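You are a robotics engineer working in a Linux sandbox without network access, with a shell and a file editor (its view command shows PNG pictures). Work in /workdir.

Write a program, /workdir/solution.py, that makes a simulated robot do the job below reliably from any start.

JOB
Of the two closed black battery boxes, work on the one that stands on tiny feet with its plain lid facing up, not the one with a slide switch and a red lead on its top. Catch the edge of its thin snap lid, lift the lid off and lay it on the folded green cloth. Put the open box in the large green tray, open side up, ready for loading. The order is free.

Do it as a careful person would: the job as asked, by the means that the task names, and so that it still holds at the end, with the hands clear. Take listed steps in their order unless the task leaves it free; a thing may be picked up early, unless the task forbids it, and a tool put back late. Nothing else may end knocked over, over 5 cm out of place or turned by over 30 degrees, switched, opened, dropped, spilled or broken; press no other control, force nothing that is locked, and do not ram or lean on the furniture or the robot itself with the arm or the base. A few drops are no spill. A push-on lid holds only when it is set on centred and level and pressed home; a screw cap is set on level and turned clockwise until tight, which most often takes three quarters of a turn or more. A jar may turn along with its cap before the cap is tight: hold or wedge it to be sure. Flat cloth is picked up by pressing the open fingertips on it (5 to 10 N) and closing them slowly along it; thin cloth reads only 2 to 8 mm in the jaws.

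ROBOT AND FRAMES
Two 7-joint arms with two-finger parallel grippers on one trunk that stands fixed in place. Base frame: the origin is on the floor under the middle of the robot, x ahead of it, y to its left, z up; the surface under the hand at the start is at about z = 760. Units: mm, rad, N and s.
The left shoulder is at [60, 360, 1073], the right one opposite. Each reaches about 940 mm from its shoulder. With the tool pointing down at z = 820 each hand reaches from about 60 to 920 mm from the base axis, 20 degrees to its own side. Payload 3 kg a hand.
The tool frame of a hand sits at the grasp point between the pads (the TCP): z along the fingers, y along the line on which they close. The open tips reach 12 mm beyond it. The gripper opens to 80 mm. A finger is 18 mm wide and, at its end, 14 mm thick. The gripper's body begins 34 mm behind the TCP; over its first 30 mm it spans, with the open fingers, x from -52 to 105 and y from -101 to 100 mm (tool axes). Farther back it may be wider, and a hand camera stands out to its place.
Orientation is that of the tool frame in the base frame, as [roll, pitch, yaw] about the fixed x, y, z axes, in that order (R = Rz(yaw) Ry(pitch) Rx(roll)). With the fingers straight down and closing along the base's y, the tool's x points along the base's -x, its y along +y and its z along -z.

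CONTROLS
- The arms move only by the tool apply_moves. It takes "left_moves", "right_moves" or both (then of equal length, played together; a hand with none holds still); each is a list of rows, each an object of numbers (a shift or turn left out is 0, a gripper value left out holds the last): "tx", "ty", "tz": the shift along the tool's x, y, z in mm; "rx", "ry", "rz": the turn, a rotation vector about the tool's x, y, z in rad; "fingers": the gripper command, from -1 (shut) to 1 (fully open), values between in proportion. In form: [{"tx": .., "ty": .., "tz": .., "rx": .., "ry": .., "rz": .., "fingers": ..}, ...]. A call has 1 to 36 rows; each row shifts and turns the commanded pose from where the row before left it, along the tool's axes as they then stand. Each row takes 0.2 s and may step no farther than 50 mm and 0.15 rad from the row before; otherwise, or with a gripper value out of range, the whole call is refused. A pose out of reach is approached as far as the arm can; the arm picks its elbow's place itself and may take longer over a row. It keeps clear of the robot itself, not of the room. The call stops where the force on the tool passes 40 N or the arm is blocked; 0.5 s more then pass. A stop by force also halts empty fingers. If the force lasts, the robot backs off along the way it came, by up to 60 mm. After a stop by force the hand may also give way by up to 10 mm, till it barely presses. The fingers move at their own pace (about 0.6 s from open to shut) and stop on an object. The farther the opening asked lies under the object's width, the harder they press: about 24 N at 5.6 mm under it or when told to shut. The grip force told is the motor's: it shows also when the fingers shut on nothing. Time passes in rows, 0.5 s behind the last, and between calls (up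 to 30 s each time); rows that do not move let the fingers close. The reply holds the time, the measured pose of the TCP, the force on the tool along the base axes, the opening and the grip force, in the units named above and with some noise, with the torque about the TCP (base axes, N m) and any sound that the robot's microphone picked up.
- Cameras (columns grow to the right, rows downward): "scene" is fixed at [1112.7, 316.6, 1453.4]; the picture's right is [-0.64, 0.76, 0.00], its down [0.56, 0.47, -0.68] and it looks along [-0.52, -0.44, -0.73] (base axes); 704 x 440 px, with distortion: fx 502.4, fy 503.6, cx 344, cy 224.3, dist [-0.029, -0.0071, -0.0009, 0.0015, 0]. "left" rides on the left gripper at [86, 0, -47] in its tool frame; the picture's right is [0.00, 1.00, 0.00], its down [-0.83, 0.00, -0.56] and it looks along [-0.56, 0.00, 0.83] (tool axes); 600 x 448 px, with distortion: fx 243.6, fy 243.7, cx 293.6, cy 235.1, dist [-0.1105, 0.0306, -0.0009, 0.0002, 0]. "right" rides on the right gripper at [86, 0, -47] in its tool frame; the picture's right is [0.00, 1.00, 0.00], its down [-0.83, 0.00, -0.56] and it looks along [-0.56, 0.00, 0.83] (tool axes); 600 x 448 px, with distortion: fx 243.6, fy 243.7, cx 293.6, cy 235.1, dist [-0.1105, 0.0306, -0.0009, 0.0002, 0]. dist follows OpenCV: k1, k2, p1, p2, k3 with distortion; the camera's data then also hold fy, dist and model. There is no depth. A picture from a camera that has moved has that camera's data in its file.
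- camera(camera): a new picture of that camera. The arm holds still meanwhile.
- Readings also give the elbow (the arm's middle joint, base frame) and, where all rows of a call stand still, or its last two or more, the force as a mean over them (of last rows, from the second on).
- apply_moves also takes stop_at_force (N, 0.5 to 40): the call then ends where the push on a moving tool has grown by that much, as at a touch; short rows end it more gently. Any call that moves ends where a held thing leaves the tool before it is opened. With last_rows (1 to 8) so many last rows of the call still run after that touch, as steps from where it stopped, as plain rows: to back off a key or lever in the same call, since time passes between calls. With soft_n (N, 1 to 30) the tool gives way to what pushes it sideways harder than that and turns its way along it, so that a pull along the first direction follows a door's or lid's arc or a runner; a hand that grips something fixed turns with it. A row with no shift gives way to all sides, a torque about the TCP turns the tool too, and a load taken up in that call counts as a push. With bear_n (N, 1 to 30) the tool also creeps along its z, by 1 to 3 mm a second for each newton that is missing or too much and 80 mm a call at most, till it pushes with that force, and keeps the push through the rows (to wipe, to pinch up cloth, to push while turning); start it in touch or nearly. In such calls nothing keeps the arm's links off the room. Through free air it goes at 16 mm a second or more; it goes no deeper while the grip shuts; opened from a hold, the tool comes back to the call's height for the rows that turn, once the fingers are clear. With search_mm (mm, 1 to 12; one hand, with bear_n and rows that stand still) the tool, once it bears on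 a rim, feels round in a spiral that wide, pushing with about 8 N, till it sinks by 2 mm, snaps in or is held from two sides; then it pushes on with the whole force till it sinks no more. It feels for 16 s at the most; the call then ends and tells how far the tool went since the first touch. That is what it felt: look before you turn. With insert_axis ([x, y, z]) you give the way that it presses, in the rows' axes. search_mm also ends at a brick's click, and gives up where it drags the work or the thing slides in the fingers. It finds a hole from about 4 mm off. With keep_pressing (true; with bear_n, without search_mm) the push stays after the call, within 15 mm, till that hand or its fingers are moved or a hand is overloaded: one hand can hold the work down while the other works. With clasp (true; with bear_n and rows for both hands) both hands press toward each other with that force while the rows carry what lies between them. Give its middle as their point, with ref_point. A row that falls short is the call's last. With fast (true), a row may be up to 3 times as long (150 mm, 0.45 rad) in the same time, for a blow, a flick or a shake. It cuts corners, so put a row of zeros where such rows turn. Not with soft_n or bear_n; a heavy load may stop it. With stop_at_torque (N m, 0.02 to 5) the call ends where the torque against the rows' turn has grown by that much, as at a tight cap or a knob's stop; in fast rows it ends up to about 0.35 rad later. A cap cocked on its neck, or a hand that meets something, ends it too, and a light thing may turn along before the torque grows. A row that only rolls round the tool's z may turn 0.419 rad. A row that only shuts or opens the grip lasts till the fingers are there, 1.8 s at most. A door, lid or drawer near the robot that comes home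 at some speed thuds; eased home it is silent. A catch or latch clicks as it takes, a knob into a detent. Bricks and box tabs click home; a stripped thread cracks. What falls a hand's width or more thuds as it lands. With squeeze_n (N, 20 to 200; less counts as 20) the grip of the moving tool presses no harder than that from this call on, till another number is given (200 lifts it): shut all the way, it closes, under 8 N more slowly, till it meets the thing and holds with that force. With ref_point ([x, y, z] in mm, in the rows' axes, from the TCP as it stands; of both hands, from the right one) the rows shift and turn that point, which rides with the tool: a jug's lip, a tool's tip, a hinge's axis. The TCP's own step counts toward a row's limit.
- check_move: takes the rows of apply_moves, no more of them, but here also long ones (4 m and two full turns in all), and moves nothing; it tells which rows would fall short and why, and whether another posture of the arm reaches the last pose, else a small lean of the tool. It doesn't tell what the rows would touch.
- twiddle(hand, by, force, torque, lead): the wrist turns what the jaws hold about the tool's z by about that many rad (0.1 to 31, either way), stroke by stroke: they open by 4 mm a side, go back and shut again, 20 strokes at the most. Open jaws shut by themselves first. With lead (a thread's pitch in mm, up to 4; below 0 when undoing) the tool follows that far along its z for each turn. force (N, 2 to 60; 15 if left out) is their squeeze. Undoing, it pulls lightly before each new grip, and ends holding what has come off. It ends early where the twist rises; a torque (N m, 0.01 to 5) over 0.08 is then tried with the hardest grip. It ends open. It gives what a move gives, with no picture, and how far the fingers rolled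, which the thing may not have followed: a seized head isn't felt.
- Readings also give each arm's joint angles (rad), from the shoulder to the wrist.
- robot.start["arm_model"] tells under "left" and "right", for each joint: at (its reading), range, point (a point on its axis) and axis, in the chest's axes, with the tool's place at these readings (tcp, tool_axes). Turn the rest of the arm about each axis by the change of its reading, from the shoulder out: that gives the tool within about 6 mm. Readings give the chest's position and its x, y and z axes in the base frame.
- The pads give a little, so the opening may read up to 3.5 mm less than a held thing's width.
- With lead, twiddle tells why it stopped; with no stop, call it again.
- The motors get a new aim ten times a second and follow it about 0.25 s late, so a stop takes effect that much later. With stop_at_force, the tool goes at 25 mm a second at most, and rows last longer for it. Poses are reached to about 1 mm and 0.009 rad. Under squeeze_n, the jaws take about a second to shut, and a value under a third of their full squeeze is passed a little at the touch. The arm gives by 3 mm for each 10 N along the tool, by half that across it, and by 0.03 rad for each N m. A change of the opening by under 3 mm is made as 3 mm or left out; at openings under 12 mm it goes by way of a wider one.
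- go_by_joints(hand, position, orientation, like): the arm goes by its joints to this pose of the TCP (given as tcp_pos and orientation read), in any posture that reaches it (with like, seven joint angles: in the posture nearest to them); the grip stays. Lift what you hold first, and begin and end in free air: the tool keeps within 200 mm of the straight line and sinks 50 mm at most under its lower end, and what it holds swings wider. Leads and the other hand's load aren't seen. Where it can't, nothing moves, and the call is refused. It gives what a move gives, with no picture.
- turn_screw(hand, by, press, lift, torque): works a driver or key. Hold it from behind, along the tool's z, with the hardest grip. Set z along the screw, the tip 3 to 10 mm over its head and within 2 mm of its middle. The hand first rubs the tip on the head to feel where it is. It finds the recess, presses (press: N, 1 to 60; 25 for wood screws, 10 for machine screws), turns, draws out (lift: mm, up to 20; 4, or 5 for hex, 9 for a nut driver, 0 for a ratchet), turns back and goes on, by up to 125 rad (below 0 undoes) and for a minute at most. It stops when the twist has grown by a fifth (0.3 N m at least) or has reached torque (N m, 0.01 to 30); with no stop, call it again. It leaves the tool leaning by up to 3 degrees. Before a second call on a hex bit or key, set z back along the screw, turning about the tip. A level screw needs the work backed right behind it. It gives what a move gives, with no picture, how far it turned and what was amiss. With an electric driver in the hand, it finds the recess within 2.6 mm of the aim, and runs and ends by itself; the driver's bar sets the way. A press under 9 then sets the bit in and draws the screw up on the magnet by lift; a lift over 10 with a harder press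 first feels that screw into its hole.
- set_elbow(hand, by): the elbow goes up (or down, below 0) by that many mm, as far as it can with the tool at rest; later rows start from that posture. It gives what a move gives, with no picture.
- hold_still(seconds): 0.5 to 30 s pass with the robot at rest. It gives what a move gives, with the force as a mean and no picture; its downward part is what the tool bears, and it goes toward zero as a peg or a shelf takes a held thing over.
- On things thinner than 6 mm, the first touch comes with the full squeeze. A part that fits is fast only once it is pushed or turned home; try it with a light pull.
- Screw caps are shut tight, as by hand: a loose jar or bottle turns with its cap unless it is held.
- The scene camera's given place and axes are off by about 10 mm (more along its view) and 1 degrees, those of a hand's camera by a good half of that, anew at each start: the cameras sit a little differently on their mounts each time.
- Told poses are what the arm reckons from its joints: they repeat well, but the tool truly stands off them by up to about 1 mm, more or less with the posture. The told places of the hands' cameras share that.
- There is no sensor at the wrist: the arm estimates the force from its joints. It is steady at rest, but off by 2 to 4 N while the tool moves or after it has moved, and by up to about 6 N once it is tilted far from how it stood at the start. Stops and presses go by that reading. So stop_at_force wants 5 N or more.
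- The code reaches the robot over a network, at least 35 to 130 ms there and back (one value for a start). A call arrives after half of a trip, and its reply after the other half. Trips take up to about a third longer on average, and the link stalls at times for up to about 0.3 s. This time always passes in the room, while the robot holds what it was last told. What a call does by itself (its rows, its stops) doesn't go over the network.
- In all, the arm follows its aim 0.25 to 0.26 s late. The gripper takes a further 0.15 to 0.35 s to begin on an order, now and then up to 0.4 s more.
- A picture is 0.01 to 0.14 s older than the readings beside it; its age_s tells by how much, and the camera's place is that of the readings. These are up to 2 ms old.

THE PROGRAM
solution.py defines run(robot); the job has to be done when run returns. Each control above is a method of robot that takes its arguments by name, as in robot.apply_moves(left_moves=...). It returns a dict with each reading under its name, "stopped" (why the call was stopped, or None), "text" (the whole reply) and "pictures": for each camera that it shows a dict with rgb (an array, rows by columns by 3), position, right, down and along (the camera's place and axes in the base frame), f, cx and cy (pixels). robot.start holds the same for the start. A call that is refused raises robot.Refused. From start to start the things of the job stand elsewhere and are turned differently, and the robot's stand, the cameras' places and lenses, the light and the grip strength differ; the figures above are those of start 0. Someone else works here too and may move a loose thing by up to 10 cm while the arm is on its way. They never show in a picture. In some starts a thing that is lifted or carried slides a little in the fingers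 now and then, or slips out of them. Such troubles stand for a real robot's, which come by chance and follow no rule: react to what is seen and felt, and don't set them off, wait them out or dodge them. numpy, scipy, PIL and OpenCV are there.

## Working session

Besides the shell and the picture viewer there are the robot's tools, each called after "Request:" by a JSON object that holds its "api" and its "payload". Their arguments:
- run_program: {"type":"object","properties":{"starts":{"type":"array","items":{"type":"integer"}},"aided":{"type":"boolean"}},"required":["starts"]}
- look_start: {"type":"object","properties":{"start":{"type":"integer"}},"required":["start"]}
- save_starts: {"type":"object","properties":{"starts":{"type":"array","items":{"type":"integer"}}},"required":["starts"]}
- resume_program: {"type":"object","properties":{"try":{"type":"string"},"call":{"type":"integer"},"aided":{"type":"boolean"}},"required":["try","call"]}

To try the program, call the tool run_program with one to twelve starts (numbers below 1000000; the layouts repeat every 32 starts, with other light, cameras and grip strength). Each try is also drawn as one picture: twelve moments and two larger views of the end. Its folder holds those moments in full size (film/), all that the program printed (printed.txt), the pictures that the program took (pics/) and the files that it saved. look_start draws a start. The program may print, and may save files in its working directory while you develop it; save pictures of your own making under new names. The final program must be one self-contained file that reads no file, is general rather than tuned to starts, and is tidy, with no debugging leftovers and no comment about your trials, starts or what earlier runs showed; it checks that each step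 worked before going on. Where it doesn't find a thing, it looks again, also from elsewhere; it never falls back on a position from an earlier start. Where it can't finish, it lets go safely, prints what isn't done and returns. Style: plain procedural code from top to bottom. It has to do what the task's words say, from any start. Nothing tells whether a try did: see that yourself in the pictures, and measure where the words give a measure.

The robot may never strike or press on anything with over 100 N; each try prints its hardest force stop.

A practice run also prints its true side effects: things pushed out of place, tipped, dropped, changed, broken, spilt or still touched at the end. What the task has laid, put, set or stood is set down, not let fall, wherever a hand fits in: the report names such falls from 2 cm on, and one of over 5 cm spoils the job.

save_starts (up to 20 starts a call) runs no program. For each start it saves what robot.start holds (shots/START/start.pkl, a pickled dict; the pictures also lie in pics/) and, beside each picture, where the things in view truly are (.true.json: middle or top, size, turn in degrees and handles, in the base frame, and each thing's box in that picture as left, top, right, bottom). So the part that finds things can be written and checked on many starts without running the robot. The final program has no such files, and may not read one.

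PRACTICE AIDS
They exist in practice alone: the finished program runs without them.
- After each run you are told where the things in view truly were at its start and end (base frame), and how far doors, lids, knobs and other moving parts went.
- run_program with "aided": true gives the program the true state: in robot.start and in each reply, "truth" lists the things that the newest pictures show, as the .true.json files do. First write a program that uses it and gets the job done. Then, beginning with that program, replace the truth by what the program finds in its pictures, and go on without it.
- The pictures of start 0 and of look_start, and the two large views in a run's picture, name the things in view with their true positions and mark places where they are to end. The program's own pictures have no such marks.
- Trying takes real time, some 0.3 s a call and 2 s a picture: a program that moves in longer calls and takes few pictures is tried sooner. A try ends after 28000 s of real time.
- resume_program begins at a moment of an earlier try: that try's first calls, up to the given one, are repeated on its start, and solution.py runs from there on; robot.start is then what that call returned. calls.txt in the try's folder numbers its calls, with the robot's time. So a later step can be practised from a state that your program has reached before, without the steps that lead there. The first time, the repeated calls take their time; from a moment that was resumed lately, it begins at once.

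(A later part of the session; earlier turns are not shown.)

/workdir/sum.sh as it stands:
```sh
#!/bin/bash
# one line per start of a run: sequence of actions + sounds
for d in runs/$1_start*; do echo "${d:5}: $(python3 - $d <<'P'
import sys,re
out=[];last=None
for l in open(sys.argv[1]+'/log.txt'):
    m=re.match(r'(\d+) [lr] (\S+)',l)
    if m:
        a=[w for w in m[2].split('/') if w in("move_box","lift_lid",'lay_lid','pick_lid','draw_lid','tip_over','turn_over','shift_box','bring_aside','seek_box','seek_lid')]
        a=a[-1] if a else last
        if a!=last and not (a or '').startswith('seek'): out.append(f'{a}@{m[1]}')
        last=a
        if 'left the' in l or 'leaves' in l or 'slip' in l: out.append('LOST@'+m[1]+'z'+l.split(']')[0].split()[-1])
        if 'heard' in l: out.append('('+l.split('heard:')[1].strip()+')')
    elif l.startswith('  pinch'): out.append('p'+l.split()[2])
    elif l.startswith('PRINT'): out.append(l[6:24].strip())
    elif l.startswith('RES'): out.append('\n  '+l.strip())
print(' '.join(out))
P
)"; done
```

Request:
{"api": "run_program", "payload": {"starts": [0,1,2,3,4,5,6,7,8,9,10,14], "aided": true}}

```text
start 0: the program ran to its end; ended at 226 s after 156 calls; force stops 0; side effects: box a was dropped, not set down; footed battery box was let fall 9 cm into its place; picture: runs/068_start0/film.png
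truly, at the start (base frame, mm): footed battery box middle [864.0, 123.0, 770.0], turned -94.0 degrees; folded cleaning cloth middle [658.0, -371.0, 770.0], turned -149.0 degrees; kit tray top [716.0, -119.0, 762.0], turned 2.0 degrees; purple nine volt battery middle [747.0, 216.0, 769.0], turned -89.0 degrees; alkaline battery middle [748.0, 239.0, 768.0], turned 3.0 degrees; alkaline battery middle [748.0, 253.0, 768.0], turned 3.0 degrees; red battery lead middle [765.0, 152.0, 771.0]; black battery lead middle [767.0, 154.0, 770.0]; red jumper wire middle [715.0, 312.0, 762.0]; kit tray middle [716.0, -119.0, 774.0], turned 2.0 degrees; red jumper wire middle [729.0, 314.0, 762.0]; barrel plug middle [750.0, 103.0, 766.0], turned 123.0 degrees; flat battery box middle [789.0, 177.0, 771.0], turned 86.0 degrees; blue jumper pin middle [751.0, 312.0, 763.0], turned -77.0 degrees; flat battery box lid middle [789.0, 177.0, 762.0], turned 86.0 degrees; microphone board middle [797.0, 250.0, 766.0], turned -90.0 degrees
truly, at the end (base frame, mm): footed battery box middle [656.0, -120.0, 771.0], turned -97.0 degrees; folded cleaning cloth middle [658.0, -371.0, 770.0], turned -149.0 degrees; kit tray top [716.0, -119.0, 762.0], turned 2.0 degrees; propeller middle [558.0, -566.0, 804.0], turned to 0.0 degrees (shut 0.0, open 360.0); motor module middle [550.0, -560.0, 780.0], turned -90.0 degrees; lamp module middle [650.0, -560.0, 775.0], turned -90.0 degrees; red jumper pin middle [702.0, 277.0, 763.0], turned 162.0 degrees; red jumper wire middle [715.0, 312.0, 762.0]; black jumper wire middle [720.0, 353.0, 762.0]; footed battery box lid middle [659.0, -372.0, 781.0], turned -97.0 degrees; black jumper pin middle [713.0, 397.0, 763.0], turned 99.0 degrees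; red jumper pin middle [716.0, 251.0, 763.0], turned -80.0 degrees; red jumper wire middle [729.0, 314.0, 762.0]; red jumper pin middle [726.0, 378.0, 763.0], turned 97.0 degrees; orange jumper wire middle [736.0, 354.0, 762.0]; green jumper wire middle [742.0, 358.0, 762.0]
truly, parts that move: red button cap slides from 0 (shut) to 0 (open) mm: -0 at the start, -0 to -0 on the way, -0 at the end; green button cap slides from 0 (shut) to 0 (open) mm: -0 at the start, -0 to -0 on the way, -0 at the end; blue button cap slides from 0 (shut) to 0 (open) mm: -0 at the start, -0 to -0 on the way, -0 at the end; propeller turns from 0 (shut) to 360 (open) degrees: 0 at the start, 0 to 0 on the way, 0 at the end; yellow button cap slides from 0 (shut) to 0 (open) mm: -0 at the start, -0 to -0 on the way, -0 at the end; flat battery box switch slides from -3 (shut) to 0 (open) mm: -0 at the start, -0 to -0 on the way, -0 at the end; microphone board trimmer turns from -120 (shut) to 120 (open) degrees: -0 at the start, -0 to -0 on the way, -0 at the end; white button cap slides from 0 (shut) to 0 (open) mm: -0 at the start, -0 to -0 on the way, -0 at the end
Done: the lid lies on the cloth
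Done: the open box stands in the tray

start 1: the program ran to its end; ended at 156 s after 98 calls; force stops 0; side effects: box a was dropped, not set down; footed battery box was let fall 10 cm into its place; picture: runs/068_start1/film.png
truly, at the start (base frame, mm): footed battery box middle [814.0, 123.0, 770.0], turned -94.0 degrees; folded cleaning cloth middle [651.0, -384.0, 770.0], turned 9.0 degrees; kit tray top [688.0, -105.0, 763.0], turned -3.0 degrees; red jumper pin middle [652.0, 277.0, 763.0], turned 162.0 degrees; red jumper wire middle [665.0, 312.0, 762.0]; red jumper pin middle [666.0, 251.0, 763.0], turned -80.0 degrees; red jumper wire middle [679.0, 314.0, 762.0]; black jumper wire middle [670.0, 353.0, 762.0]; alkaline battery middle [698.0, 253.0, 768.0], turned 3.0 degrees; alkaline battery middle [698.0, 239.0, 768.0], turned 3.0 degrees; orange jumper wire middle [686.0, 354.0, 762.0]; purple nine volt battery middle [697.0, 216.0, 769.0], turned -89.0 degrees; green jumper wire middle [692.0, 358.0, 762.0]; white jumper wire middle [698.0, 353.0, 762.0]; blue jumper wire middle [705.0, 358.0, 762.0]; yellow jumper wire middle [711.0, 348.0, 762.0]
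truly, at the end (base frame, mm): footed battery box middle [663.0, -112.0, 772.0], turned -108.0 degrees; folded cleaning cloth middle [651.0, -384.0, 770.0], turned 9.0 degrees; kit tray top [691.0, -107.0, 763.0], turned -3.0 degrees; propeller middle [508.0, -566.0, 804.0], turned to 0.0 degrees (shut 0.0, open 360.0); motor module middle [500.0, -560.0, 780.0], turned -90.0 degrees; lamp module middle [600.0, -560.0, 775.0], turned -90.0 degrees; red jumper wire middle [665.0, 312.0, 762.0]; red jumper pin middle [652.0, 277.0, 763.0], turned 162.0 degrees; black jumper wire middle [670.0, 353.0, 762.0]; black jumper pin middle [680.0, 310.0, 763.0], turned -73.0 degrees; red jumper wire middle [679.0, 314.0, 762.0]; red jumper pin middle [666.0, 251.0, 763.0], turned -80.0 degrees; orange jumper pin middle [687.0, 306.0, 763.0], turned -91.0 degrees; green jumper pin middle [692.0, 312.0, 763.0], turned -82.0 degrees; white jumper pin middle [698.0, 306.0, 763.0], turned -79.0 degrees; blue jumper pin middle [701.0, 312.0, 763.0], turned -77.0 degrees
truly, parts that move: red button cap slides from 0 (shut) to 0 (open) mm: -0 at the start, -0 to -0 on the way, -0 at the end; green button cap slides from 0 (shut) to 0 (open) mm: -0 at the start, -0 to -0 on the way, -0 at the end; blue button cap slides from 0 (shut) to 0 (open) mm: -0 at the start, -0 to -0 on the way, -0 at the end; propeller turns from 0 (shut) to 360 (open) degrees: 0 at the start, 0 to 0 on the way, 0 at the end; yellow button cap slides from 0 (shut) to 0 (open) mm: -0 at the start, -0 to -0 on the way, -0 at the end; flat battery box switch slides from -3 (shut) to 0 (open) mm: -0 at the start, -0 to -0 on the way, -0 at the end; white button cap slides from 0 (shut) to 0 (open) mm: -0 at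 the start, -0 to -0 on the way, -0 at the end
Done: the lid lies on the cloth
Done: the open box stands in the tray

start 2: the program ran to its end; ended at 298 s after 181 calls; force stops 0; side effects: none; picture: runs/068_start2/film.png
truly, at the start (base frame, mm): footed battery box middle [814.0, 123.0, 770.0], turned -94.0 degrees; folded cleaning cloth middle [627.0, -398.0, 770.0], turned 166.0 degrees; kit tray top [583.0, -140.0, 763.0], turned -90.0 degrees; purple nine volt battery middle [697.0, 216.0, 769.0], turned -89.0 degrees; alkaline battery middle [698.0, 239.0, 768.0], turned 3.0 degrees; alkaline battery middle [698.0, 253.0, 768.0], turned 3.0 degrees; red jumper wire middle [665.0, 312.0, 762.0]; red jumper wire middle [679.0, 314.0, 762.0]; red battery lead middle [715.0, 152.0, 771.0]; black battery lead middle [717.0, 154.0, 770.0]; black jumper wire middle [670.0, 353.0, 762.0]; orange jumper wire middle [686.0, 354.0, 762.0]; microphone board middle [747.0, 251.0, 766.0], turned -90.0 degrees; green jumper wire middle [692.0, 358.0, 762.0]; white jumper wire middle [698.0, 353.0, 762.0]; flat battery box middle [739.0, 177.0, 771.0], turned 86.0 degrees
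truly, at the end (base frame, mm): footed battery box middle [581.0, -89.0, 771.0], turned 176.0 degrees; folded cleaning cloth middle [627.0, -398.0, 770.0], turned 166.0 degrees; kit tray top [583.0, -140.0, 763.0], turned -90.0 degrees; propeller middle [508.0, -566.0, 804.0], turned to 0.0 degrees (shut 0.0, open 360.0); motor module middle [500.0, -560.0, 780.0], turned -90.0 degrees; lamp module middle [600.0, -560.0, 775.0], turned -90.0 degrees; footed battery box lid middle [623.0, -396.0, 781.0], turned 176.0 degrees; alkaline battery middle [698.0, 253.0, 768.0], turned 3.0 degrees; alkaline battery middle [698.0, 239.0, 768.0], turned 3.0 degrees; purple nine volt battery middle [697.0, 216.0, 769.0], turned -89.0 degrees; voltmeter module middle [700.0, -560.0, 771.0], turned -90.0 degrees; microphone board middle [747.0, 251.0, 766.0], turned -90.0 degrees; line sensor middle [782.0, 318.0, 765.0], turned -83.0 degrees; red battery lead middle [715.0, 152.0, 771.0]; black battery lead middle [717.0, 154.0, 770.0]; digit display middle [777.0, 251.0, 767.0], turned -93.0 degrees
truly, parts that move: red button cap slides from 0 (shut) to 0 (open) mm: -0 at the start, -0 to -0 on the way, -0 at the end; propeller turns from 0 (shut) to 360 (open) degrees: 0 at the start, 0 to 0 on the way, 0 at the end; yellow button cap slides from 0 (shut) to 0 (open) mm: -0 at the start, -0 to -0 on the way, -0 at the end; flat battery box switch slides from -3 (shut) to 0 (open) mm: -0 at the start, -0 to -0 on the way, -0 at the end; green button cap slides from 0 (shut) to 0 (open) mm: -0 at the start, -0 to -0 on the way, -0 at the end; footed battery box switch slides from -3 (shut) to 0 (open) mm: -3 at the start, -3 to -3 on the way, -3 at the end; white button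 cap slides from 0 (shut) to 0 (open) mm: -0 at the start, -0 to -0 on the way, -0 at the end; blue button cap slides from 0 (shut) to 0 (open) mm: -0 at the start, -0 to -0 on the way, -0 at the end
Done: the lid lies on the cloth
Done: the open box stands in the tray

start 3: the program ran to its end; ended at 200 s after 135 calls; force stops 0; side effects: none; picture: runs/068_start3/film.png
truly, at the start (base frame, mm): footed battery box middle [814.0, 123.0, 770.0], turned -94.0 degrees; folded cleaning cloth middle [614.0, -336.0, 770.0], turned -121.0 degrees; kit tray top [651.0, -131.0, 762.0], turned -176.0 degrees; kit tray middle [651.0, -131.0, 774.0], turned -176.0 degrees; purple nine volt battery middle [697.0, 216.0, 769.0], turned -89.0 degrees; alkaline battery middle [698.0, 239.0, 768.0], turned 3.0 degrees; red battery lead middle [715.0, 152.0, 771.0]; black battery lead middle [717.0, 154.0, 770.0]; alkaline battery middle [698.0, 253.0, 768.0], turned 3.0 degrees; barrel plug middle [700.0, 103.0, 766.0], turned 123.0 degrees; red button cap middle [823.0, -273.0, 773.0], slid to -0.0 (shut 0.0, open 0.0); push button middle [823.0, -273.0, 765.0], turned -78.0 degrees; red jumper wire middle [665.0, 312.0, 762.0]; green button cap middle [831.0, -293.0, 773.0], slid to -0.0 (shut 0.0, open 0.0); propeller middle [508.0, -566.0, 804.0], turned to 0.0 degrees (shut 0.0, open 360.0); red jumper wire middle [679.0, 314.0, 762.0]
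truly, at the end (base frame, mm): footed battery box middle [600.0, -135.0, 771.0], turned -104.0 degrees; folded cleaning cloth middle [614.0, -336.0, 770.0], turned -121.0 degrees; kit tray top [651.0, -131.0, 762.0], turned -176.0 degrees; propeller middle [508.0, -566.0, 804.0], turned to 0.0 degrees (shut 0.0, open 360.0); motor module middle [500.0, -560.0, 780.0], turned -90.0 degrees; lamp module middle [600.0, -560.0, 775.0], turned -90.0 degrees; red jumper wire middle [665.0, 312.0, 762.0]; red jumper pin middle [652.0, 277.0, 763.0], turned 162.0 degrees; red jumper wire middle [679.0, 314.0, 762.0]; red jumper pin middle [666.0, 251.0, 763.0], turned -80.0 degrees; alkaline battery middle [698.0, 253.0, 768.0], turned 3.0 degrees; yellow jumper wire middle [711.0, 349.0, 762.0]; alkaline battery middle [698.0, 239.0, 768.0], turned 3.0 degrees; footed battery box lid middle [614.0, -337.0, 781.0], turned -101.0 degrees; purple nine volt battery middle [697.0, 216.0, 769.0], turned -89.0 degrees; voltmeter module middle [700.0, -560.0, 771.0], turned -90.0 degrees
truly, parts that move: red button cap slides from 0 (shut) to 0 (open) mm: -0 at the start, -0 to -0 on the way, -0 at the end; green button cap slides from 0 (shut) to 0 (open) mm: -0 at the start, -0 to -0 on the way, -0 at the end; propeller turns from 0 (shut) to 360 (open) degrees: 0 at the start, 0 to 0 on the way, 0 at the end; blue button cap slides from 0 (shut) to 0 (open) mm: -0 at the start, -0 to -0 on the way, -0 at the end; white button cap slides from 0 (shut) to 0 (open) mm: -0 at the start, -0 to -0 on the way, -0 at the end; yellow button cap slides from 0 (shut) to 0 (open) mm: -0 at the start, -0 to -0 on the way, -0 at the end; flat battery box switch slides from -3 (shut) to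 0 (open) mm: -0 at the start, -0 to -0 on the way, -0 at the end
Done: the lid lies on the cloth
Done: the open box stands in the tray

start 4: the program ran to its end; ended at 230 s after 155 calls; force stops 0; side effects: box a tipped; box a was dropped, not set down; footed battery box was let fall 3 cm into its place; picture: runs/068_start4/film.png
truly, at the start (base frame, mm): footed battery box middle [764.0, 123.0, 770.0], turned -94.0 degrees; folded cleaning cloth middle [551.0, -387.0, 770.0], turned -177.0 degrees; kit tray top [551.0, -156.0, 762.0], turned 173.0 degrees; kit tray middle [551.0, -156.0, 774.0], turned 173.0 degrees; purple nine volt battery middle [647.0, 216.0, 769.0], turned -89.0 degrees; red battery lead middle [665.0, 152.0, 771.0]; black battery lead middle [667.0, 154.0, 770.0]; alkaline battery middle [648.0, 239.0, 768.0], turned 3.0 degrees; alkaline battery middle [648.0, 253.0, 768.0], turned 3.0 degrees; flat battery box middle [689.0, 178.0, 771.0], turned 86.0 degrees; barrel plug middle [650.0, 103.0, 766.0], turned 123.0 degrees; flat battery box lid middle [689.0, 178.0, 762.0], turned 86.0 degrees; nine volt holder middle [684.0, 125.0, 771.0], turned -99.0 degrees; red jumper pin middle [602.0, 277.0, 763.0], turned 162.0 degrees; gas sensor middle [720.0, 203.0, 769.0], turned -92.0 degrees; flat box plug middle [679.0, 94.0, 763.0], turned -121.0 degrees
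truly, at the end (base frame, mm): footed battery box middle [600.0, -194.0, 778.0], turned 26.0 degrees; folded cleaning cloth middle [552.0, -387.0, 770.0], turned -177.0 degrees; kit tray top [552.0, -156.0, 762.0], turned 173.0 degrees; propeller middle [458.0, -566.0, 804.0], turned to 0.0 degrees (shut 0.0, open 360.0); motor module middle [450.0, -560.0, 780.0], turned -90.0 degrees; lamp module middle [550.0, -560.0, 775.0], turned -90.0 degrees; footed battery box lid middle [552.0, -391.0, 781.0], turned 98.0 degrees; red jumper pin middle [602.0, 277.0, 763.0], turned 162.0 degrees; red jumper pin middle [616.0, 251.0, 763.0], turned -80.0 degrees; alkaline battery middle [648.0, 253.0, 768.0], turned 3.0 degrees; alkaline battery middle [648.0, 239.0, 768.0], turned 3.0 degrees; purple nine volt battery middle [647.0, 216.0, 769.0], turned -89.0 degrees; voltmeter module middle [650.0, -560.0, 771.0], turned -90.0 degrees; microphone board middle [697.0, 251.0, 766.0], turned -90.0 degrees; line sensor middle [732.0, 318.0, 765.0], turned -83.0 degrees; digit display middle [727.0, 251.0, 767.0], turned -93.0 degrees
truly, parts that move: red button cap slides from 0 (shut) to 0 (open) mm: -0 at the start, -0 to -0 on the way, -0 at the end; green button cap slides from 0 (shut) to 0 (open) mm: -0 at the start, -0 to -0 on the way, -0 at the end; blue button cap slides from 0 (shut) to 0 (open) mm: -0 at the start, -0 to -0 on the way, -0 at the end; propeller turns from 0 (shut) to 360 (open) degrees: 0 at the start, 0 to 0 on the way, 0 at the end; yellow button cap slides from 0 (shut) to 0 (open) mm: -0 at the start, -0 to -0 on the way, -0 at the end; flat battery box switch slides from -3 (shut) to 0 (open) mm: -0 at the start, -0 to -0 on the way, -0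 at the end; white button cap slides from 0 (shut) to 0 (open) mm: -0 at the start, -0 to -0 on the way, -0 at the end; footed battery box switch slides from -3 (shut) to 0 (open) mm: -3 at the start, -3 to -3 on the way, -3 at the end
Stopped: the battery box was not found
NOT done: the lid lies on the cloth
Done: the open box stands in the tray

start 5: the program ran to its end; ended at 234 s after 158 calls; force stops 0; side effects: none; picture: runs/068_start5/film.png
truly, at the start (base frame, mm): footed battery box middle [864.0, 123.0, 770.0], turned -94.0 degrees; folded cleaning cloth middle [704.0, -371.0, 770.0], turned -55.0 degrees; kit tray top [660.0, -160.0, 762.0], turned -171.0 degrees; purple nine volt battery middle [747.0, 216.0, 769.0], turned -89.0 degrees; kit tray middle [660.0, -160.0, 774.0], turned -171.0 degrees; alkaline battery middle [748.0, 239.0, 768.0], turned 3.0 degrees; red battery lead middle [765.0, 152.0, 771.0]; black battery lead middle [767.0, 154.0, 770.0]; alkaline battery middle [748.0, 253.0, 768.0], turned 3.0 degrees; barrel plug middle [750.0, 103.0, 766.0], turned 123.0 degrees; red jumper wire middle [715.0, 312.0, 762.0]; red jumper wire middle [729.0, 314.0, 762.0]; flat battery box lid middle [789.0, 177.0, 762.0], turned 86.0 degrees; flat battery box middle [789.0, 177.0, 771.0], turned 86.0 degrees; nine volt holder middle [784.0, 125.0, 771.0], turned -99.0 degrees; black jumper wire middle [720.0, 353.0, 762.0]
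truly, at the end (base frame, mm): footed battery box middle [614.0, -166.0, 771.0], turned -95.0 degrees; folded cleaning cloth middle [704.0, -371.0, 770.0], turned -55.0 degrees; kit tray top [660.0, -160.0, 762.0], turned -171.0 degrees; propeller middle [558.0, -566.0, 804.0], turned to 0.0 degrees (shut 0.0, open 360.0); motor module middle [550.0, -560.0, 780.0], turned -90.0 degrees; lamp module middle [650.0, -560.0, 775.0], turned -90.0 degrees; red jumper wire middle [715.0, 312.0, 762.0]; red jumper wire middle [729.0, 314.0, 762.0]; alkaline battery middle [748.0, 253.0, 768.0], turned 3.0 degrees; alkaline battery middle [748.0, 239.0, 768.0], turned 3.0 degrees; footed battery box lid middle [704.0, -368.0, 781.0], turned -95.0 degrees; purple nine volt battery middle [747.0, 216.0, 769.0], turned -89.0 degrees; voltmeter module middle [750.0, -560.0, 771.0], turned -90.0 degrees; microphone board middle [797.0, 250.0, 766.0], turned -90.0 degrees; red battery lead middle [765.0, 152.0, 771.0]; black battery lead middle [767.0, 154.0, 770.0]
truly, parts that move: red button cap slides from 0 (shut) to 0 (open) mm: -0 at the start, -0 to -0 on the way, -0 at the end; green button cap slides from 0 (shut) to 0 (open) mm: -0 at the start, -0 to -0 on the way, -0 at the end; blue button cap slides from 0 (shut) to 0 (open) mm: -0 at the start, -0 to -0 on the way, -0 at the end; propeller turns from 0 (shut) to 360 (open) degrees: 0 at the start, 0 to 0 on the way, 0 at the end; yellow button cap slides from 0 (shut) to 0 (open) mm: -0 at the start, -0 to -0 on the way, -0 at the end; flat battery box switch slides from -3 (shut) to 0 (open) mm: -0 at the start, -0 to -0 on the way, -0 at the end; white button cap slides from 0 (shut) to 0 (open) mm: -0 at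 the start, -0 to -0 on the way, -0 at the end
Done: the lid lies on the cloth
Done: the open box stands in the tray

start 6: the program ran to its end; ended at 212 s after 130 calls; force stops 0; side effects: none; picture: runs/068_start6/film.png
truly, at the start (base frame, mm): footed battery box middle [864.0, 173.0, 770.0], turned -94.0 degrees; folded cleaning cloth middle [633.0, -305.0, 770.0], turned 68.0 degrees; kit tray top [709.0, -86.0, 762.0], turned 166.0 degrees; kit tray middle [709.0, -86.0, 774.0], turned 166.0 degrees; propeller middle [558.0, -516.0, 804.0], turned to 0.0 degrees (shut 0.0, open 360.0); motor module middle [550.0, -510.0, 780.0], turned -90.0 degrees; red button cap middle [873.0, -223.0, 773.0], slid to -0.0 (shut 0.0, open 0.0)
truly, at the end (base frame, mm): footed battery box middle [753.0, -67.0, 771.0], turned -64.0 degrees; folded cleaning cloth middle [633.0, -305.0, 770.0], turned 68.0 degrees; kit tray top [710.0, -84.0, 762.0], turned 165.0 degrees; propeller middle [558.0, -516.0, 804.0], turned to 0.0 degrees (shut 0.0, open 360.0); motor module middle [550.0, -510.0, 780.0], turned -90.0 degrees; lamp module middle [650.0, -510.0, 775.0], turned -90.0 degrees; red jumper wire middle [715.0, 362.0, 762.0]; red jumper wire middle [729.0, 364.0, 762.0]; alkaline battery middle [748.0, 303.0, 768.0], turned 3.0 degrees; alkaline battery middle [748.0, 289.0, 768.0], turned 3.0 degrees; purple nine volt battery middle [747.0, 266.0, 769.0], turned -89.0 degrees; blue jumper pin middle [751.0, 362.0, 763.0], turned -77.0 degrees; footed battery box lid middle [628.0, -301.0, 781.0], turned -119.0 degrees; yellow jumper pin middle [759.0, 345.0, 763.0], turned -73.0 degrees; white jumper wire middle [748.0, 403.0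, 762.0]; blue jumper wire middle [755.0, 408.0, 762.0]
truly, parts that move: propeller turns from 0 (shut) to 360 (open) degrees: 0 at the start, 0 to 0 on the way, 0 at the end; red button cap slides from 0 (shut) to 0 (open) mm: -0 at the start, -0 to -0 on the way, -0 at the end; green button cap slides from 0 (shut) to 0 (open) mm: -0 at the start, -0 to -0 on the way, -0 at the end; blue button cap slides from 0 (shut) to 0 (open) mm: -0 at the start, -0 to -0 on the way, -0 at the end; white button cap slides from 0 (shut) to 0 (open) mm: -0 at the start, -0 to -0 on the way, -0 at the end; yellow button cap slides from 0 (shut) to 0 (open) mm: -0 at the start, -0 to -0 on the way, -0 at the end; flat battery box switch slides from -3 (shut) to 0 (open) mm: -0 at the start, -0 to -0 on the way, -0 at the end
Done: the lid lies on the cloth
Done: the open box stands in the tray

start 7: the program ran to its end; ended at 139 s after 91 calls; force stops 0; side effects: box a was dropped, not set down; footed battery box was let fall 10 cm into its place; picture: runs/068_start7/film.png
truly, at the start (base frame, mm): footed battery box middle [814.0, 173.0, 770.0], turned -94.0 degrees; folded cleaning cloth middle [601.0, -346.0, 770.0], turned -113.0 degrees; kit tray top [583.0, -90.0, 763.0], turned -90.0 degrees; kit tray middle [583.0, -90.0, 775.0], turned -90.0 degrees; purple nine volt battery middle [697.0, 266.0, 769.0], turned -89.0 degrees; alkaline battery middle [698.0, 289.0, 768.0], turned 3.0 degrees; alkaline battery middle [698.0, 303.0, 768.0], turned 3.0 degrees; red battery lead middle [715.0, 202.0, 771.0]; black battery lead middle [717.0, 204.0, 770.0]; barrel plug middle [700.0, 153.0, 766.0], turned 107.0 degrees; red jumper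 wire middle [665.0, 362.0, 762.0]; red jumper wire middle [679.0, 364.0, 762.0]; flat battery box middle [739.0, 227.0, 771.0], turned 86.0 degrees; flat battery box lid middle [739.0, 227.0, 762.0], turned 86.0 degrees; nine volt holder middle [734.0, 175.0, 771.0], turned -99.0 degrees; microphone board middle [747.0, 301.0, 766.0], turned -90.0 degrees
truly, at the end (base frame, mm): footed battery box middle [611.0, -93.0, 772.0], turned 180.0 degrees; folded cleaning cloth middle [601.0, -346.0, 770.0], turned -113.0 degrees; kit tray top [583.0, -90.0, 763.0], turned -90.0 degrees; propeller middle [508.0, -516.0, 804.0], turned to 0.0 degrees (shut 0.0, open 360.0); motor module middle [500.0, -510.0, 780.0], turned -90.0 degrees; lamp module middle [600.0, -510.0, 775.0], turned -90.0 degrees; alkaline battery middle [698.0, 303.0, 768.0], turned 3.0 degrees; alkaline battery middle [698.0, 289.0, 768.0], turned 3.0 degrees; purple nine volt battery middle [697.0, 266.0, 769.0], turned -89.0 degrees; voltmeter module middle [700.0, -510.0, 771.0], turned -90.0 degrees; red battery lead middle [715.0, 202.0, 771.0]; microphone board middle [747.0, 301.0, 766.0], turned -90.0 degrees; black battery lead middle [717.0, 204.0, 770.0]; flat battery box middle [739.0, 227.0, 771.0], turned 86.0 degrees; digit display middle [777.0, 301.0, 767.0], turned -93.0 degrees; gas sensor middle [770.0, 252.0, 769.0], turned -92.0 degrees
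truly, parts that move: red button cap slides from 0 (shut) to 0 (open) mm: -0 at the start, -0 to -0 on the way, -0 at the end; green button cap slides from 0 (shut) to 0 (open) mm: -0 at the start, -0 to -0 on the way, -0 at the end; blue button cap slides from 0 (shut) to 0 (open) mm: -0 at the start, -0 to -0 on the way, -0 at the end; propeller turns from 0 (shut) to 360 (open) degrees: 0 at the start, 0 to 0 on the way, 0 at the end; yellow button cap slides from 0 (shut) to 0 (open) mm: -0 at the start, -0 to -0 on the way, -0 at the end; flat battery box switch slides from -3 (shut) to 0 (open) mm: -0 at the start, -0 to -0 on the way, -0 at the end; white button cap slides from 0 (shut) to 0 (open) mm: -0 at the start, -0 to -0 on the way, -0 at the end
Stopped: the battery box was not found
NOT done: the lid lies on the cloth
NOT done: the open box stands in the tray

start 8: the program ran to its end; ended at 136 s after 87 calls; force stops 0; side effects: box a tipped; box a plug on the floor; box a red on the floor; box a black on the floor; box a was dropped, not set down; picture: runs/068_start8/film.png
truly, at the start (base frame, mm): footed battery box middle [764.0, 123.0, 770.0], turned -94.0 degrees; folded cleaning cloth middle [612.0, -357.0, 770.0], turned -75.0 degrees; kit tray top [563.0, -99.0, 763.0], turned 177.0 degrees; red jumper wire middle [615.0, 312.0, 762.0]; red jumper wire middle [629.0, 314.0, 762.0]; black jumper wire middle [620.0, 353.0, 762.0]; alkaline battery middle [648.0, 253.0, 768.0], turned 3.0 degrees; orange jumper wire middle [636.0, 354.0, 762.0]; green jumper wire middle [642.0, 358.0, 762.0]; alkaline battery middle [648.0, 239.0, 768.0], turned 3.0 degrees; white jumper wire middle [648.0, 354.0, 762.0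]; blue jumper wire middle [655.0, 358.0, 762.0]; yellow jumper wire middle [661.0, 349.0, 762.0]; purple nine volt battery middle [647.0, 216.0, 769.0], turned -89.0 degrees; microphone board middle [697.0, 251.0, 766.0], turned -90.0 degrees; digit display middle [727.0, 251.0, 767.0], turned -93.0 degrees
truly, at the end (base frame, mm): footed battery box middle [98.0, -174.0, 62.0], turned 146.0 degrees; folded cleaning cloth middle [612.0, -357.0, 770.0], turned -75.0 degrees; kit tray top [563.0, -99.0, 763.0], turned 177.0 degrees; propeller middle [458.0, -566.0, 804.0], turned to 0.0 degrees (shut 0.0, open 360.0); motor module middle [450.0, -560.0, 780.0], turned -90.0 degrees; lamp module middle [550.0, -560.0, 775.0], turned -90.0 degrees; red jumper wire middle [615.0, 312.0, 762.0]; red jumper pin middle [602.0, 277.0, 763.0], turned 162.0 degrees; black jumper pin middle [630.0, 310.0, 763.0], turned -73.0 degrees; red jumper wire middle [629.0, 314.0, 762.0]; orange jumper pin middle [637.0, 306.0, 763.0], turned -91.0 degrees; green jumper pin middle [642.0, 312.0, 763.0], turned -82.0 degrees; red jumper pin middle [616.0, 251.0, 763.0], turned -80.0 degrees; white jumper pin middle [648.0, 306.0, 763.0], turned -79.0 degrees; blue jumper pin middle [651.0, 312.0, 763.0], turned -77.0 degrees; alkaline battery middle [648.0, 253.0, 768.0], turned 3.0 degrees
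truly, parts that move: red button cap slides from 0 (shut) to 0 (open) mm: -0 at the start, -0 to -0 on the way, -0 at the end; propeller turns from 0 (shut) to 360 (open) degrees: 0 at the start, 0 to 0 on the way, 0 at the end; yellow button cap slides from 0 (shut) to 0 (open) mm: -0 at the start, -0 to -0 on the way, -0 at the end; flat battery box switch slides from -3 (shut) to 0 (open) mm: -0 at the start, -0 to -0 on the way, -0 at the end
Stopped: the battery box was not found
NOT done: the lid lies on the cloth
NOT done: the open box stands in the tray

start 9: the program ran to its end; ended at 181 s after 116 calls; force stops 0; side effects: box a was dropped, not set down; footed battery box was let fall 11 cm into its place; picture: runs/068_start9/film.png
truly, at the start (base frame, mm): footed battery box middle [864.0, 173.0, 770.0], turned -94.0 degrees; folded cleaning cloth middle [689.0, -334.0, 770.0], turned -67.0 degrees; kit tray top [648.0, -88.0, 763.0], turned -154.0 degrees; purple nine volt battery middle [747.0, 266.0, 769.0], turned -89.0 degrees; alkaline battery middle [748.0, 289.0, 768.0], turned 3.0 degrees; red battery lead middle [765.0, 202.0, 771.0]; alkaline battery middle [748.0, 303.0, 768.0], turned 3.0 degrees; black battery lead middle [767.0, 204.0, 770.0]; barrel plug middle [750.0, 153.0, 766.0], turned 110.0 degrees; kit tray middle [648.0, -88.0, 775.0], turned -154.0 degrees; red jumper wire middle [715.0, 362.0, 762.0]; flat battery box middle [789.0, 227.0, 771.0], turned 86.0 degrees; flat battery box lid middle [789.0, 227.0, 762.0], turned 86.0 degrees; red jumper wire middle [729.0, 364.0, 762.0]; nine volt holder middle [784.0, 175.0, 771.0], turned -99.0 degrees; flat box plug middle [779.0, 144.0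, 763.0], turned -121.0 degrees
truly, at the end (base frame, mm): footed battery box middle [627.0, -89.0, 772.0], turned -35.0 degrees; folded cleaning cloth middle [689.0, -334.0, 770.0], turned -67.0 degrees; kit tray top [648.0, -88.0, 763.0], turned -154.0 degrees; propeller middle [558.0, -516.0, 804.0], turned to 0.0 degrees (shut 0.0, open 360.0); motor module middle [550.0, -510.0, 780.0], turned -90.0 degrees; lamp module middle [650.0, -510.0, 775.0], turned -90.0 degrees; alkaline battery middle [748.0, 303.0, 768.0], turned 3.0 degrees; alkaline battery middle [748.0, 289.0, 768.0], turned 3.0 degrees; purple nine volt battery middle [747.0, 266.0, 769.0], turned -89.0 degrees; footed battery box lid middle [690.0, -332.0, 781.0], turned -87.0 degrees; voltmeter module middle [750.0, -510.0, 771.0], turned -90.0 degrees; red battery lead middle [765.0, 202.0, 771.0]; black battery lead middle [767.0, 204.0, 770.0]; microphone board middle [797.0, 300.0, 766.0], turned -90.0 degrees; flat battery box lid middle [789.0, 227.0, 762.0], turned 86.0 degrees; barrel plug middle [750.0, 153.0, 766.0], turned 111.0 degrees
truly, parts that move: red button cap slides from 0 (shut) to 0 (open) mm: -0 at the start, -0 to -0 on the way, -0 at the end; green button cap slides from 0 (shut) to 0 (open) mm: -0 at the start, -0 to -0 on the way, -0 at the end; propeller turns from 0 (shut) to 360 (open) degrees: 0 at the start, 0 to 0 on the way, 0 at the end; yellow button cap slides from 0 (shut) to 0 (open) mm: -0 at the start, -0 to -0 on the way, -0 at the end; flat battery box switch slides from -3 (shut) to 0 (open) mm: -0 at the start, -0 to -0 on the way, -0 at the end; blue button cap slides from 0 (shut) to 0 (open) mm: -0 at the start, -0 to -0 on the way, -0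 at the end; white button cap slides from 0 (shut) to 0 (open) mm: -0 at the start, -0 to -0 on the way, -0 at the end
Done: the lid lies on the cloth
Done: the open box stands in the tray

start 10: the program ran to its end; ended at 287 s after 186 calls; force stops 0; side effects: box a tipped; box a was dropped, not set down; footed battery box was let fall 6 cm into its place; picture: runs/068_start10/film.png
truly, at the start (base frame, mm): footed battery box middle [864.0, 123.0, 770.0], turned -94.0 degrees; folded cleaning cloth middle [690.0, -407.0, 770.0], turned -75.0 degrees; kit tray top [674.0, -194.0, 762.0], turned -5.0 degrees; kit tray middle [674.0, -194.0, 774.0], turned -5.0 degrees; propeller middle [558.0, -566.0, 804.0], turned to 0.0 degrees (shut 0.0, open 360.0); motor module middle [550.0, -560.0, 780.0], turned -90.0 degrees; purple nine volt battery middle [747.0, 216.0, 769.0], turned -89.0 degrees; alkaline battery middle [748.0, 239.0, 768.0], turned 3.0 degrees; red jumper wire middle [715.0, 312.0, 762.0]; alkaline battery middle [748.0, 253.0, 768.0], turned 3.0 degrees; red battery lead middle [765.0, 152.0, 771.0]; barrel plug middle [750.0, 103.0, 766.0], turned 123.0 degrees; black battery lead middle [767.0, 154.0, 770.0]; lamp module middle [650.0, -560.0, 775.0], turned -90.0 degrees; red jumper wire middle [729.0, 314.0, 762.0]; black jumper wire middle [720.0, 353.0, 762.0]
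truly, at the end (base frame, mm): footed battery box middle [612.0, -303.0, 769.0], turned 144.0 degrees; folded cleaning cloth middle [690.0, -407.0, 770.0], turned -75.0 degrees; kit tray top [674.0, -194.0, 762.0], turned -5.0 degrees; propeller middle [558.0, -566.0, 804.0], turned to 0.0 degrees (shut 0.0, open 360.0); motor module middle [550.0, -560.0, 780.0], turned -90.0 degrees; lamp module middle [650.0, -560.0, 775.0], turned -90.0 degrees; footed battery box lid middle [690.0, -406.0, 781.0], turned -110.0 degrees; purple nine volt battery middle [747.0, 216.0, 769.0], turned -89.0 degrees; voltmeter module middle [750.0, -560.0, 771.0], turned -90.0 degrees; red battery lead middle [765.0, 152.0, 771.0]; black battery lead middle [767.0, 154.0, 770.0]; black battery lead middle [657.0, -245.0, 777.0]; red battery lead middle [661.0, -244.0, 777.0]; flat battery box lid middle [789.0, 177.0, 762.0], turned 86.0 degrees; digit display middle [826.0, 234.0, 767.0], turned -89.0 degrees; flat battery box middle [789.0, 177.0, 771.0], turned 86.0 degrees
truly, parts that move: propeller turns from 0 (shut) to 360 (open) degrees: 0 at the start, 0 to 0 on the way, 0 at the end; red button cap slides from 0 (shut) to 0 (open) mm: -0 at the start, -0 to -0 on the way, -0 at the end; green button cap slides from 0 (shut) to 0 (open) mm: -0 at the start, -0 to -0 on the way, -0 at the end; blue button cap slides from 0 (shut) to 0 (open) mm: -0 at the start, -0 to -0 on the way, -0 at the end; yellow button cap slides from 0 (shut) to 0 (open) mm: -0 at the start, -0 to -0 on the way, -0 at the end; flat battery box switch slides from -3 (shut) to 0 (open) mm: -0 at the start, -0 to -0 on the way, -0 at the end; white button cap slides from 0 (shut) to 0 (open) mm: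 -0 at the start, -0 to -0 on the way, -0 at the end; footed battery box switch slides from -3 (shut) to 0 (open) mm: -3 at the start, -3 to -3 on the way, -3 at the end
Stopped: the battery box was not found
Done: the lid lies on the cloth
NOT done: the open box stands in the tray

start 14: the program ran to its end; ended at 417 s after 296 calls; force stops 0; side effects: none; picture: runs/068_start14/film.png
truly, at the start (base frame, mm): footed battery box middle [814.0, 123.0, 770.0], turned -94.0 degrees; folded cleaning cloth middle [657.0, -409.0, 770.0], turned -64.0 degrees; kit tray top [616.0, -150.0, 763.0], turned -81.0 degrees; kit tray middle [616.0, -150.0, 775.0], turned -81.0 degrees; red jumper wire middle [665.0, 312.0, 762.0]; alkaline battery middle [698.0, 253.0, 768.0], turned 3.0 degrees; alkaline battery middle [698.0, 239.0, 768.0], turned 3.0 degrees; purple nine volt battery middle [697.0, 216.0, 769.0], turned -89.0 degrees; red jumper wire middle [679.0, 314.0, 762.0]; black jumper wire middle [670.0, 353.0, 762.0]; orange jumper wire middle [686.0, 354.0, 762.0]; green jumper wire middle [692.0, 358.0, 762.0]; white jumper wire middle [698.0, 353.0, 762.0]; yellow jumper wire middle [711.0, 348.0, 762.0]; blue jumper wire middle [705.0, 358.0, 762.0]; red battery lead middle [715.0, 152.0, 771.0]
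truly, at the end (base frame, mm): footed battery box middle [632.0, -135.0, 773.0], turned -159.0 degrees; folded cleaning cloth middle [657.0, -409.0, 770.0], turned -64.0 degrees; kit tray top [618.0, -150.0, 763.0], turned -82.0 degrees; propeller middle [508.0, -566.0, 804.0], turned to 0.0 degrees (shut 0.0, open 360.0); motor module middle [500.0, -560.0, 780.0], turned -90.0 degrees; lamp module middle [600.0, -560.0, 775.0], turned -90.0 degrees; footed battery box lid middle [658.0, -406.0, 781.0], turned 177.0 degrees; alkaline battery middle [698.0, 253.0, 768.0], turned 3.0 degrees; alkaline battery middle [698.0, 239.0, 768.0], turned 3.0 degrees; purple nine volt battery middle [697.0, 216.0, 769.0], turned -89.0 degrees; voltmeter module middle [700.0, -560.0, 771.0], turned -90.0 degrees; microphone board middle [747.0, 251.0, 766.0], turned -90.0 degrees; line sensor middle [782.0, 318.0, 765.0], turned -83.0 degrees; red battery lead middle [715.0, 152.0, 771.0]; black battery lead middle [717.0, 154.0, 770.0]; digit display middle [777.0, 251.0, 767.0], turned -93.0 degrees
truly, parts that move: red button cap slides from 0 (shut) to 0 (open) mm: -0 at the start, -0 to -0 on the way, -0 at the end; green button cap slides from 0 (shut) to 0 (open) mm: -0 at the start, -0 to -0 on the way, -0 at the end; blue button cap slides from 0 (shut) to 0 (open) mm: -0 at the start, -0 to -0 on the way, -0 at the end; propeller turns from 0 (shut) to 360 (open) degrees: 0 at the start, 0 to 0 on the way, 0 at the end; yellow button cap slides from 0 (shut) to 0 (open) mm: -0 at the start, -0 to -0 on the way, -0 at the end; flat battery box switch slides from -3 (shut) to 0 (open) mm: -0 at the start, -0 to -0 on the way, -0 at the end; white button cap slides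 from 0 (shut) to 0 (open) mm: -0 at the start, -0 to -0 on the way, -0 at the end
Done: the lid lies on the cloth
Done: the open box stands in the tray
```

```bash
cd /workdir; ./sum.sh 068 | cut -c1-420
```

```text
068_start0: move_box@22 lift_lid@53 
  RES tossed [('box', [654.0, -119.0, 771.0], -97.0, 1), ('box lid', [654.0, -119.0, 781.0], -97.0, 1)] lift_lid@68 p2.1 p1.9 p2.3 p1.6 p2.7 p3.1 p1.2 (pop) p2.0 lay_lid@135 Done: the lid lies Done: the open box
068_start1: move_box@22 (pop) lift_lid@49 p1.3 lay_lid@64 lay_lid@74 
  RES tossed [('box', [663.0, -112.0, 772.0], -108.0, 3)] Done: the lid lies Done: the open box
068_start10: move_box@22 (pop) (snap) lift_lid@49 (pop) p2.1 lay_lid@63 lay_lid@73 
  RES tossed [('box', [558.0, -326.0, 776.0], -111.0, 90), ('box lid', [690.0, -406.0, 781.0], -110.0, 0)] move_box@100 move_box@114 move_box@144 Stopped: the batte Done: the lid lies NOT done: the open
068_start14: move_box@22 (pop) (snap) lift_lid@50 (pop) p2.1 lay_lid@64 lay_lid@74 
  RES tossed [('box', [589.0, -121.0, 780.0], -39.0, 91)] move_box@101 move_box@125 move_box@155 move_box@179 move_box@216 move_box@230 move_box@249 move_box@263 Done: the lid lies Done: the open box
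068_start2: move_box@22 (pop) (snap) lift_lid@53 (pop) (snap) 
  RES tossed [('box', [557.0, -159.0, 775.0], 44.0, 174), ('box lid', [556.0, -159.0, 765.0], 45.0, 174)] move_box@68 turn_over@78 move_box@92 lift_lid@108 p2.1 p1.9 (pop) p2.3 (snap) p1.3 p1.6 (pop) p2.7 lay_lid@160 Done: the lid lies Done: the open box
068_start3: move_box@22 lift_lid@49 (pop) p2.1 lay_lid@71 lay_lid@81 
  RES tossed [('box', [626.0, -2.0, 770.0], -93.0, 3)] move_box@102 Done: the lid lies Done: the open box
068_start4: move_box@22 move_box@41 (pop) (snap) lift_lid@69 (pop) p2.1 lay_lid@83 LOST@83z830.1 pick_lid@98 lay_lid@103 lay_lid@113 
  RES tossed [('box', [600.0, -194.0, 778.0], 26.0, 90), ('box lid', [552.0, -391.0, 781.0], 98.0, 180)] Stopped: the batte NOT done: the lid Done: the open box
068_start5: move_box@22 (pop) (snap) lift_lid@53 (pop) (snap) 
  RES tossed [('box', [656.0, -119.0, 771.0], -87.0, 1), ('box lid', [656.0, -119.0, 781.0], -87.0, 1)] move_box@68 move_box@79 move_box@91 lift_lid@115 (pop) p2.1 lay_lid@137 Done: the lid lies Done: the open box
068_start6: move_box@22 lift_lid@49 (pop) p2.1 lay_lid@65 lay_lid@75 (thud) 
  RES tossed [('box', [643.0, -170.0, 769.0], -134.0, 1), ('box lid', [628.0, -301.0, 781.0], -119.0, 0)] move_box@96 Done: the lid lies Done: the open box
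068_start7: move_box@22 (pop) (snap) lift_lid@53 (pop) 
  RES tossed [('box', [611.0, -93.0, 772.0], 180.0, 1), ('box lid', [619.0, -102.0, 782.0], -15.0, 179)] Stopped: the batte NOT done: the lid NOT done: the open
068_start8: move_box@22 lift_lid@53 (pop) (thud, thud) 
  RES tossed [('box', [98.0, -174.0, 62.0], 152.0, 90), ('box lid', [376.0, -230.0, 761.0], -70.0, 0)] Stopped: the batte NOT done: the lid NOT done: the open
068_start9: move_box@22 lift_lid@49 p2.1 (pop) p1.9 lay_lid@82 lay_lid@92 
  RES tossed [('box', [627.0, -89.0, 772.0], -35.0, 4), ('box lid', [690.0, -332.0, 781.0], -87.0, 0)] Done: the lid lies Done: the open box
```

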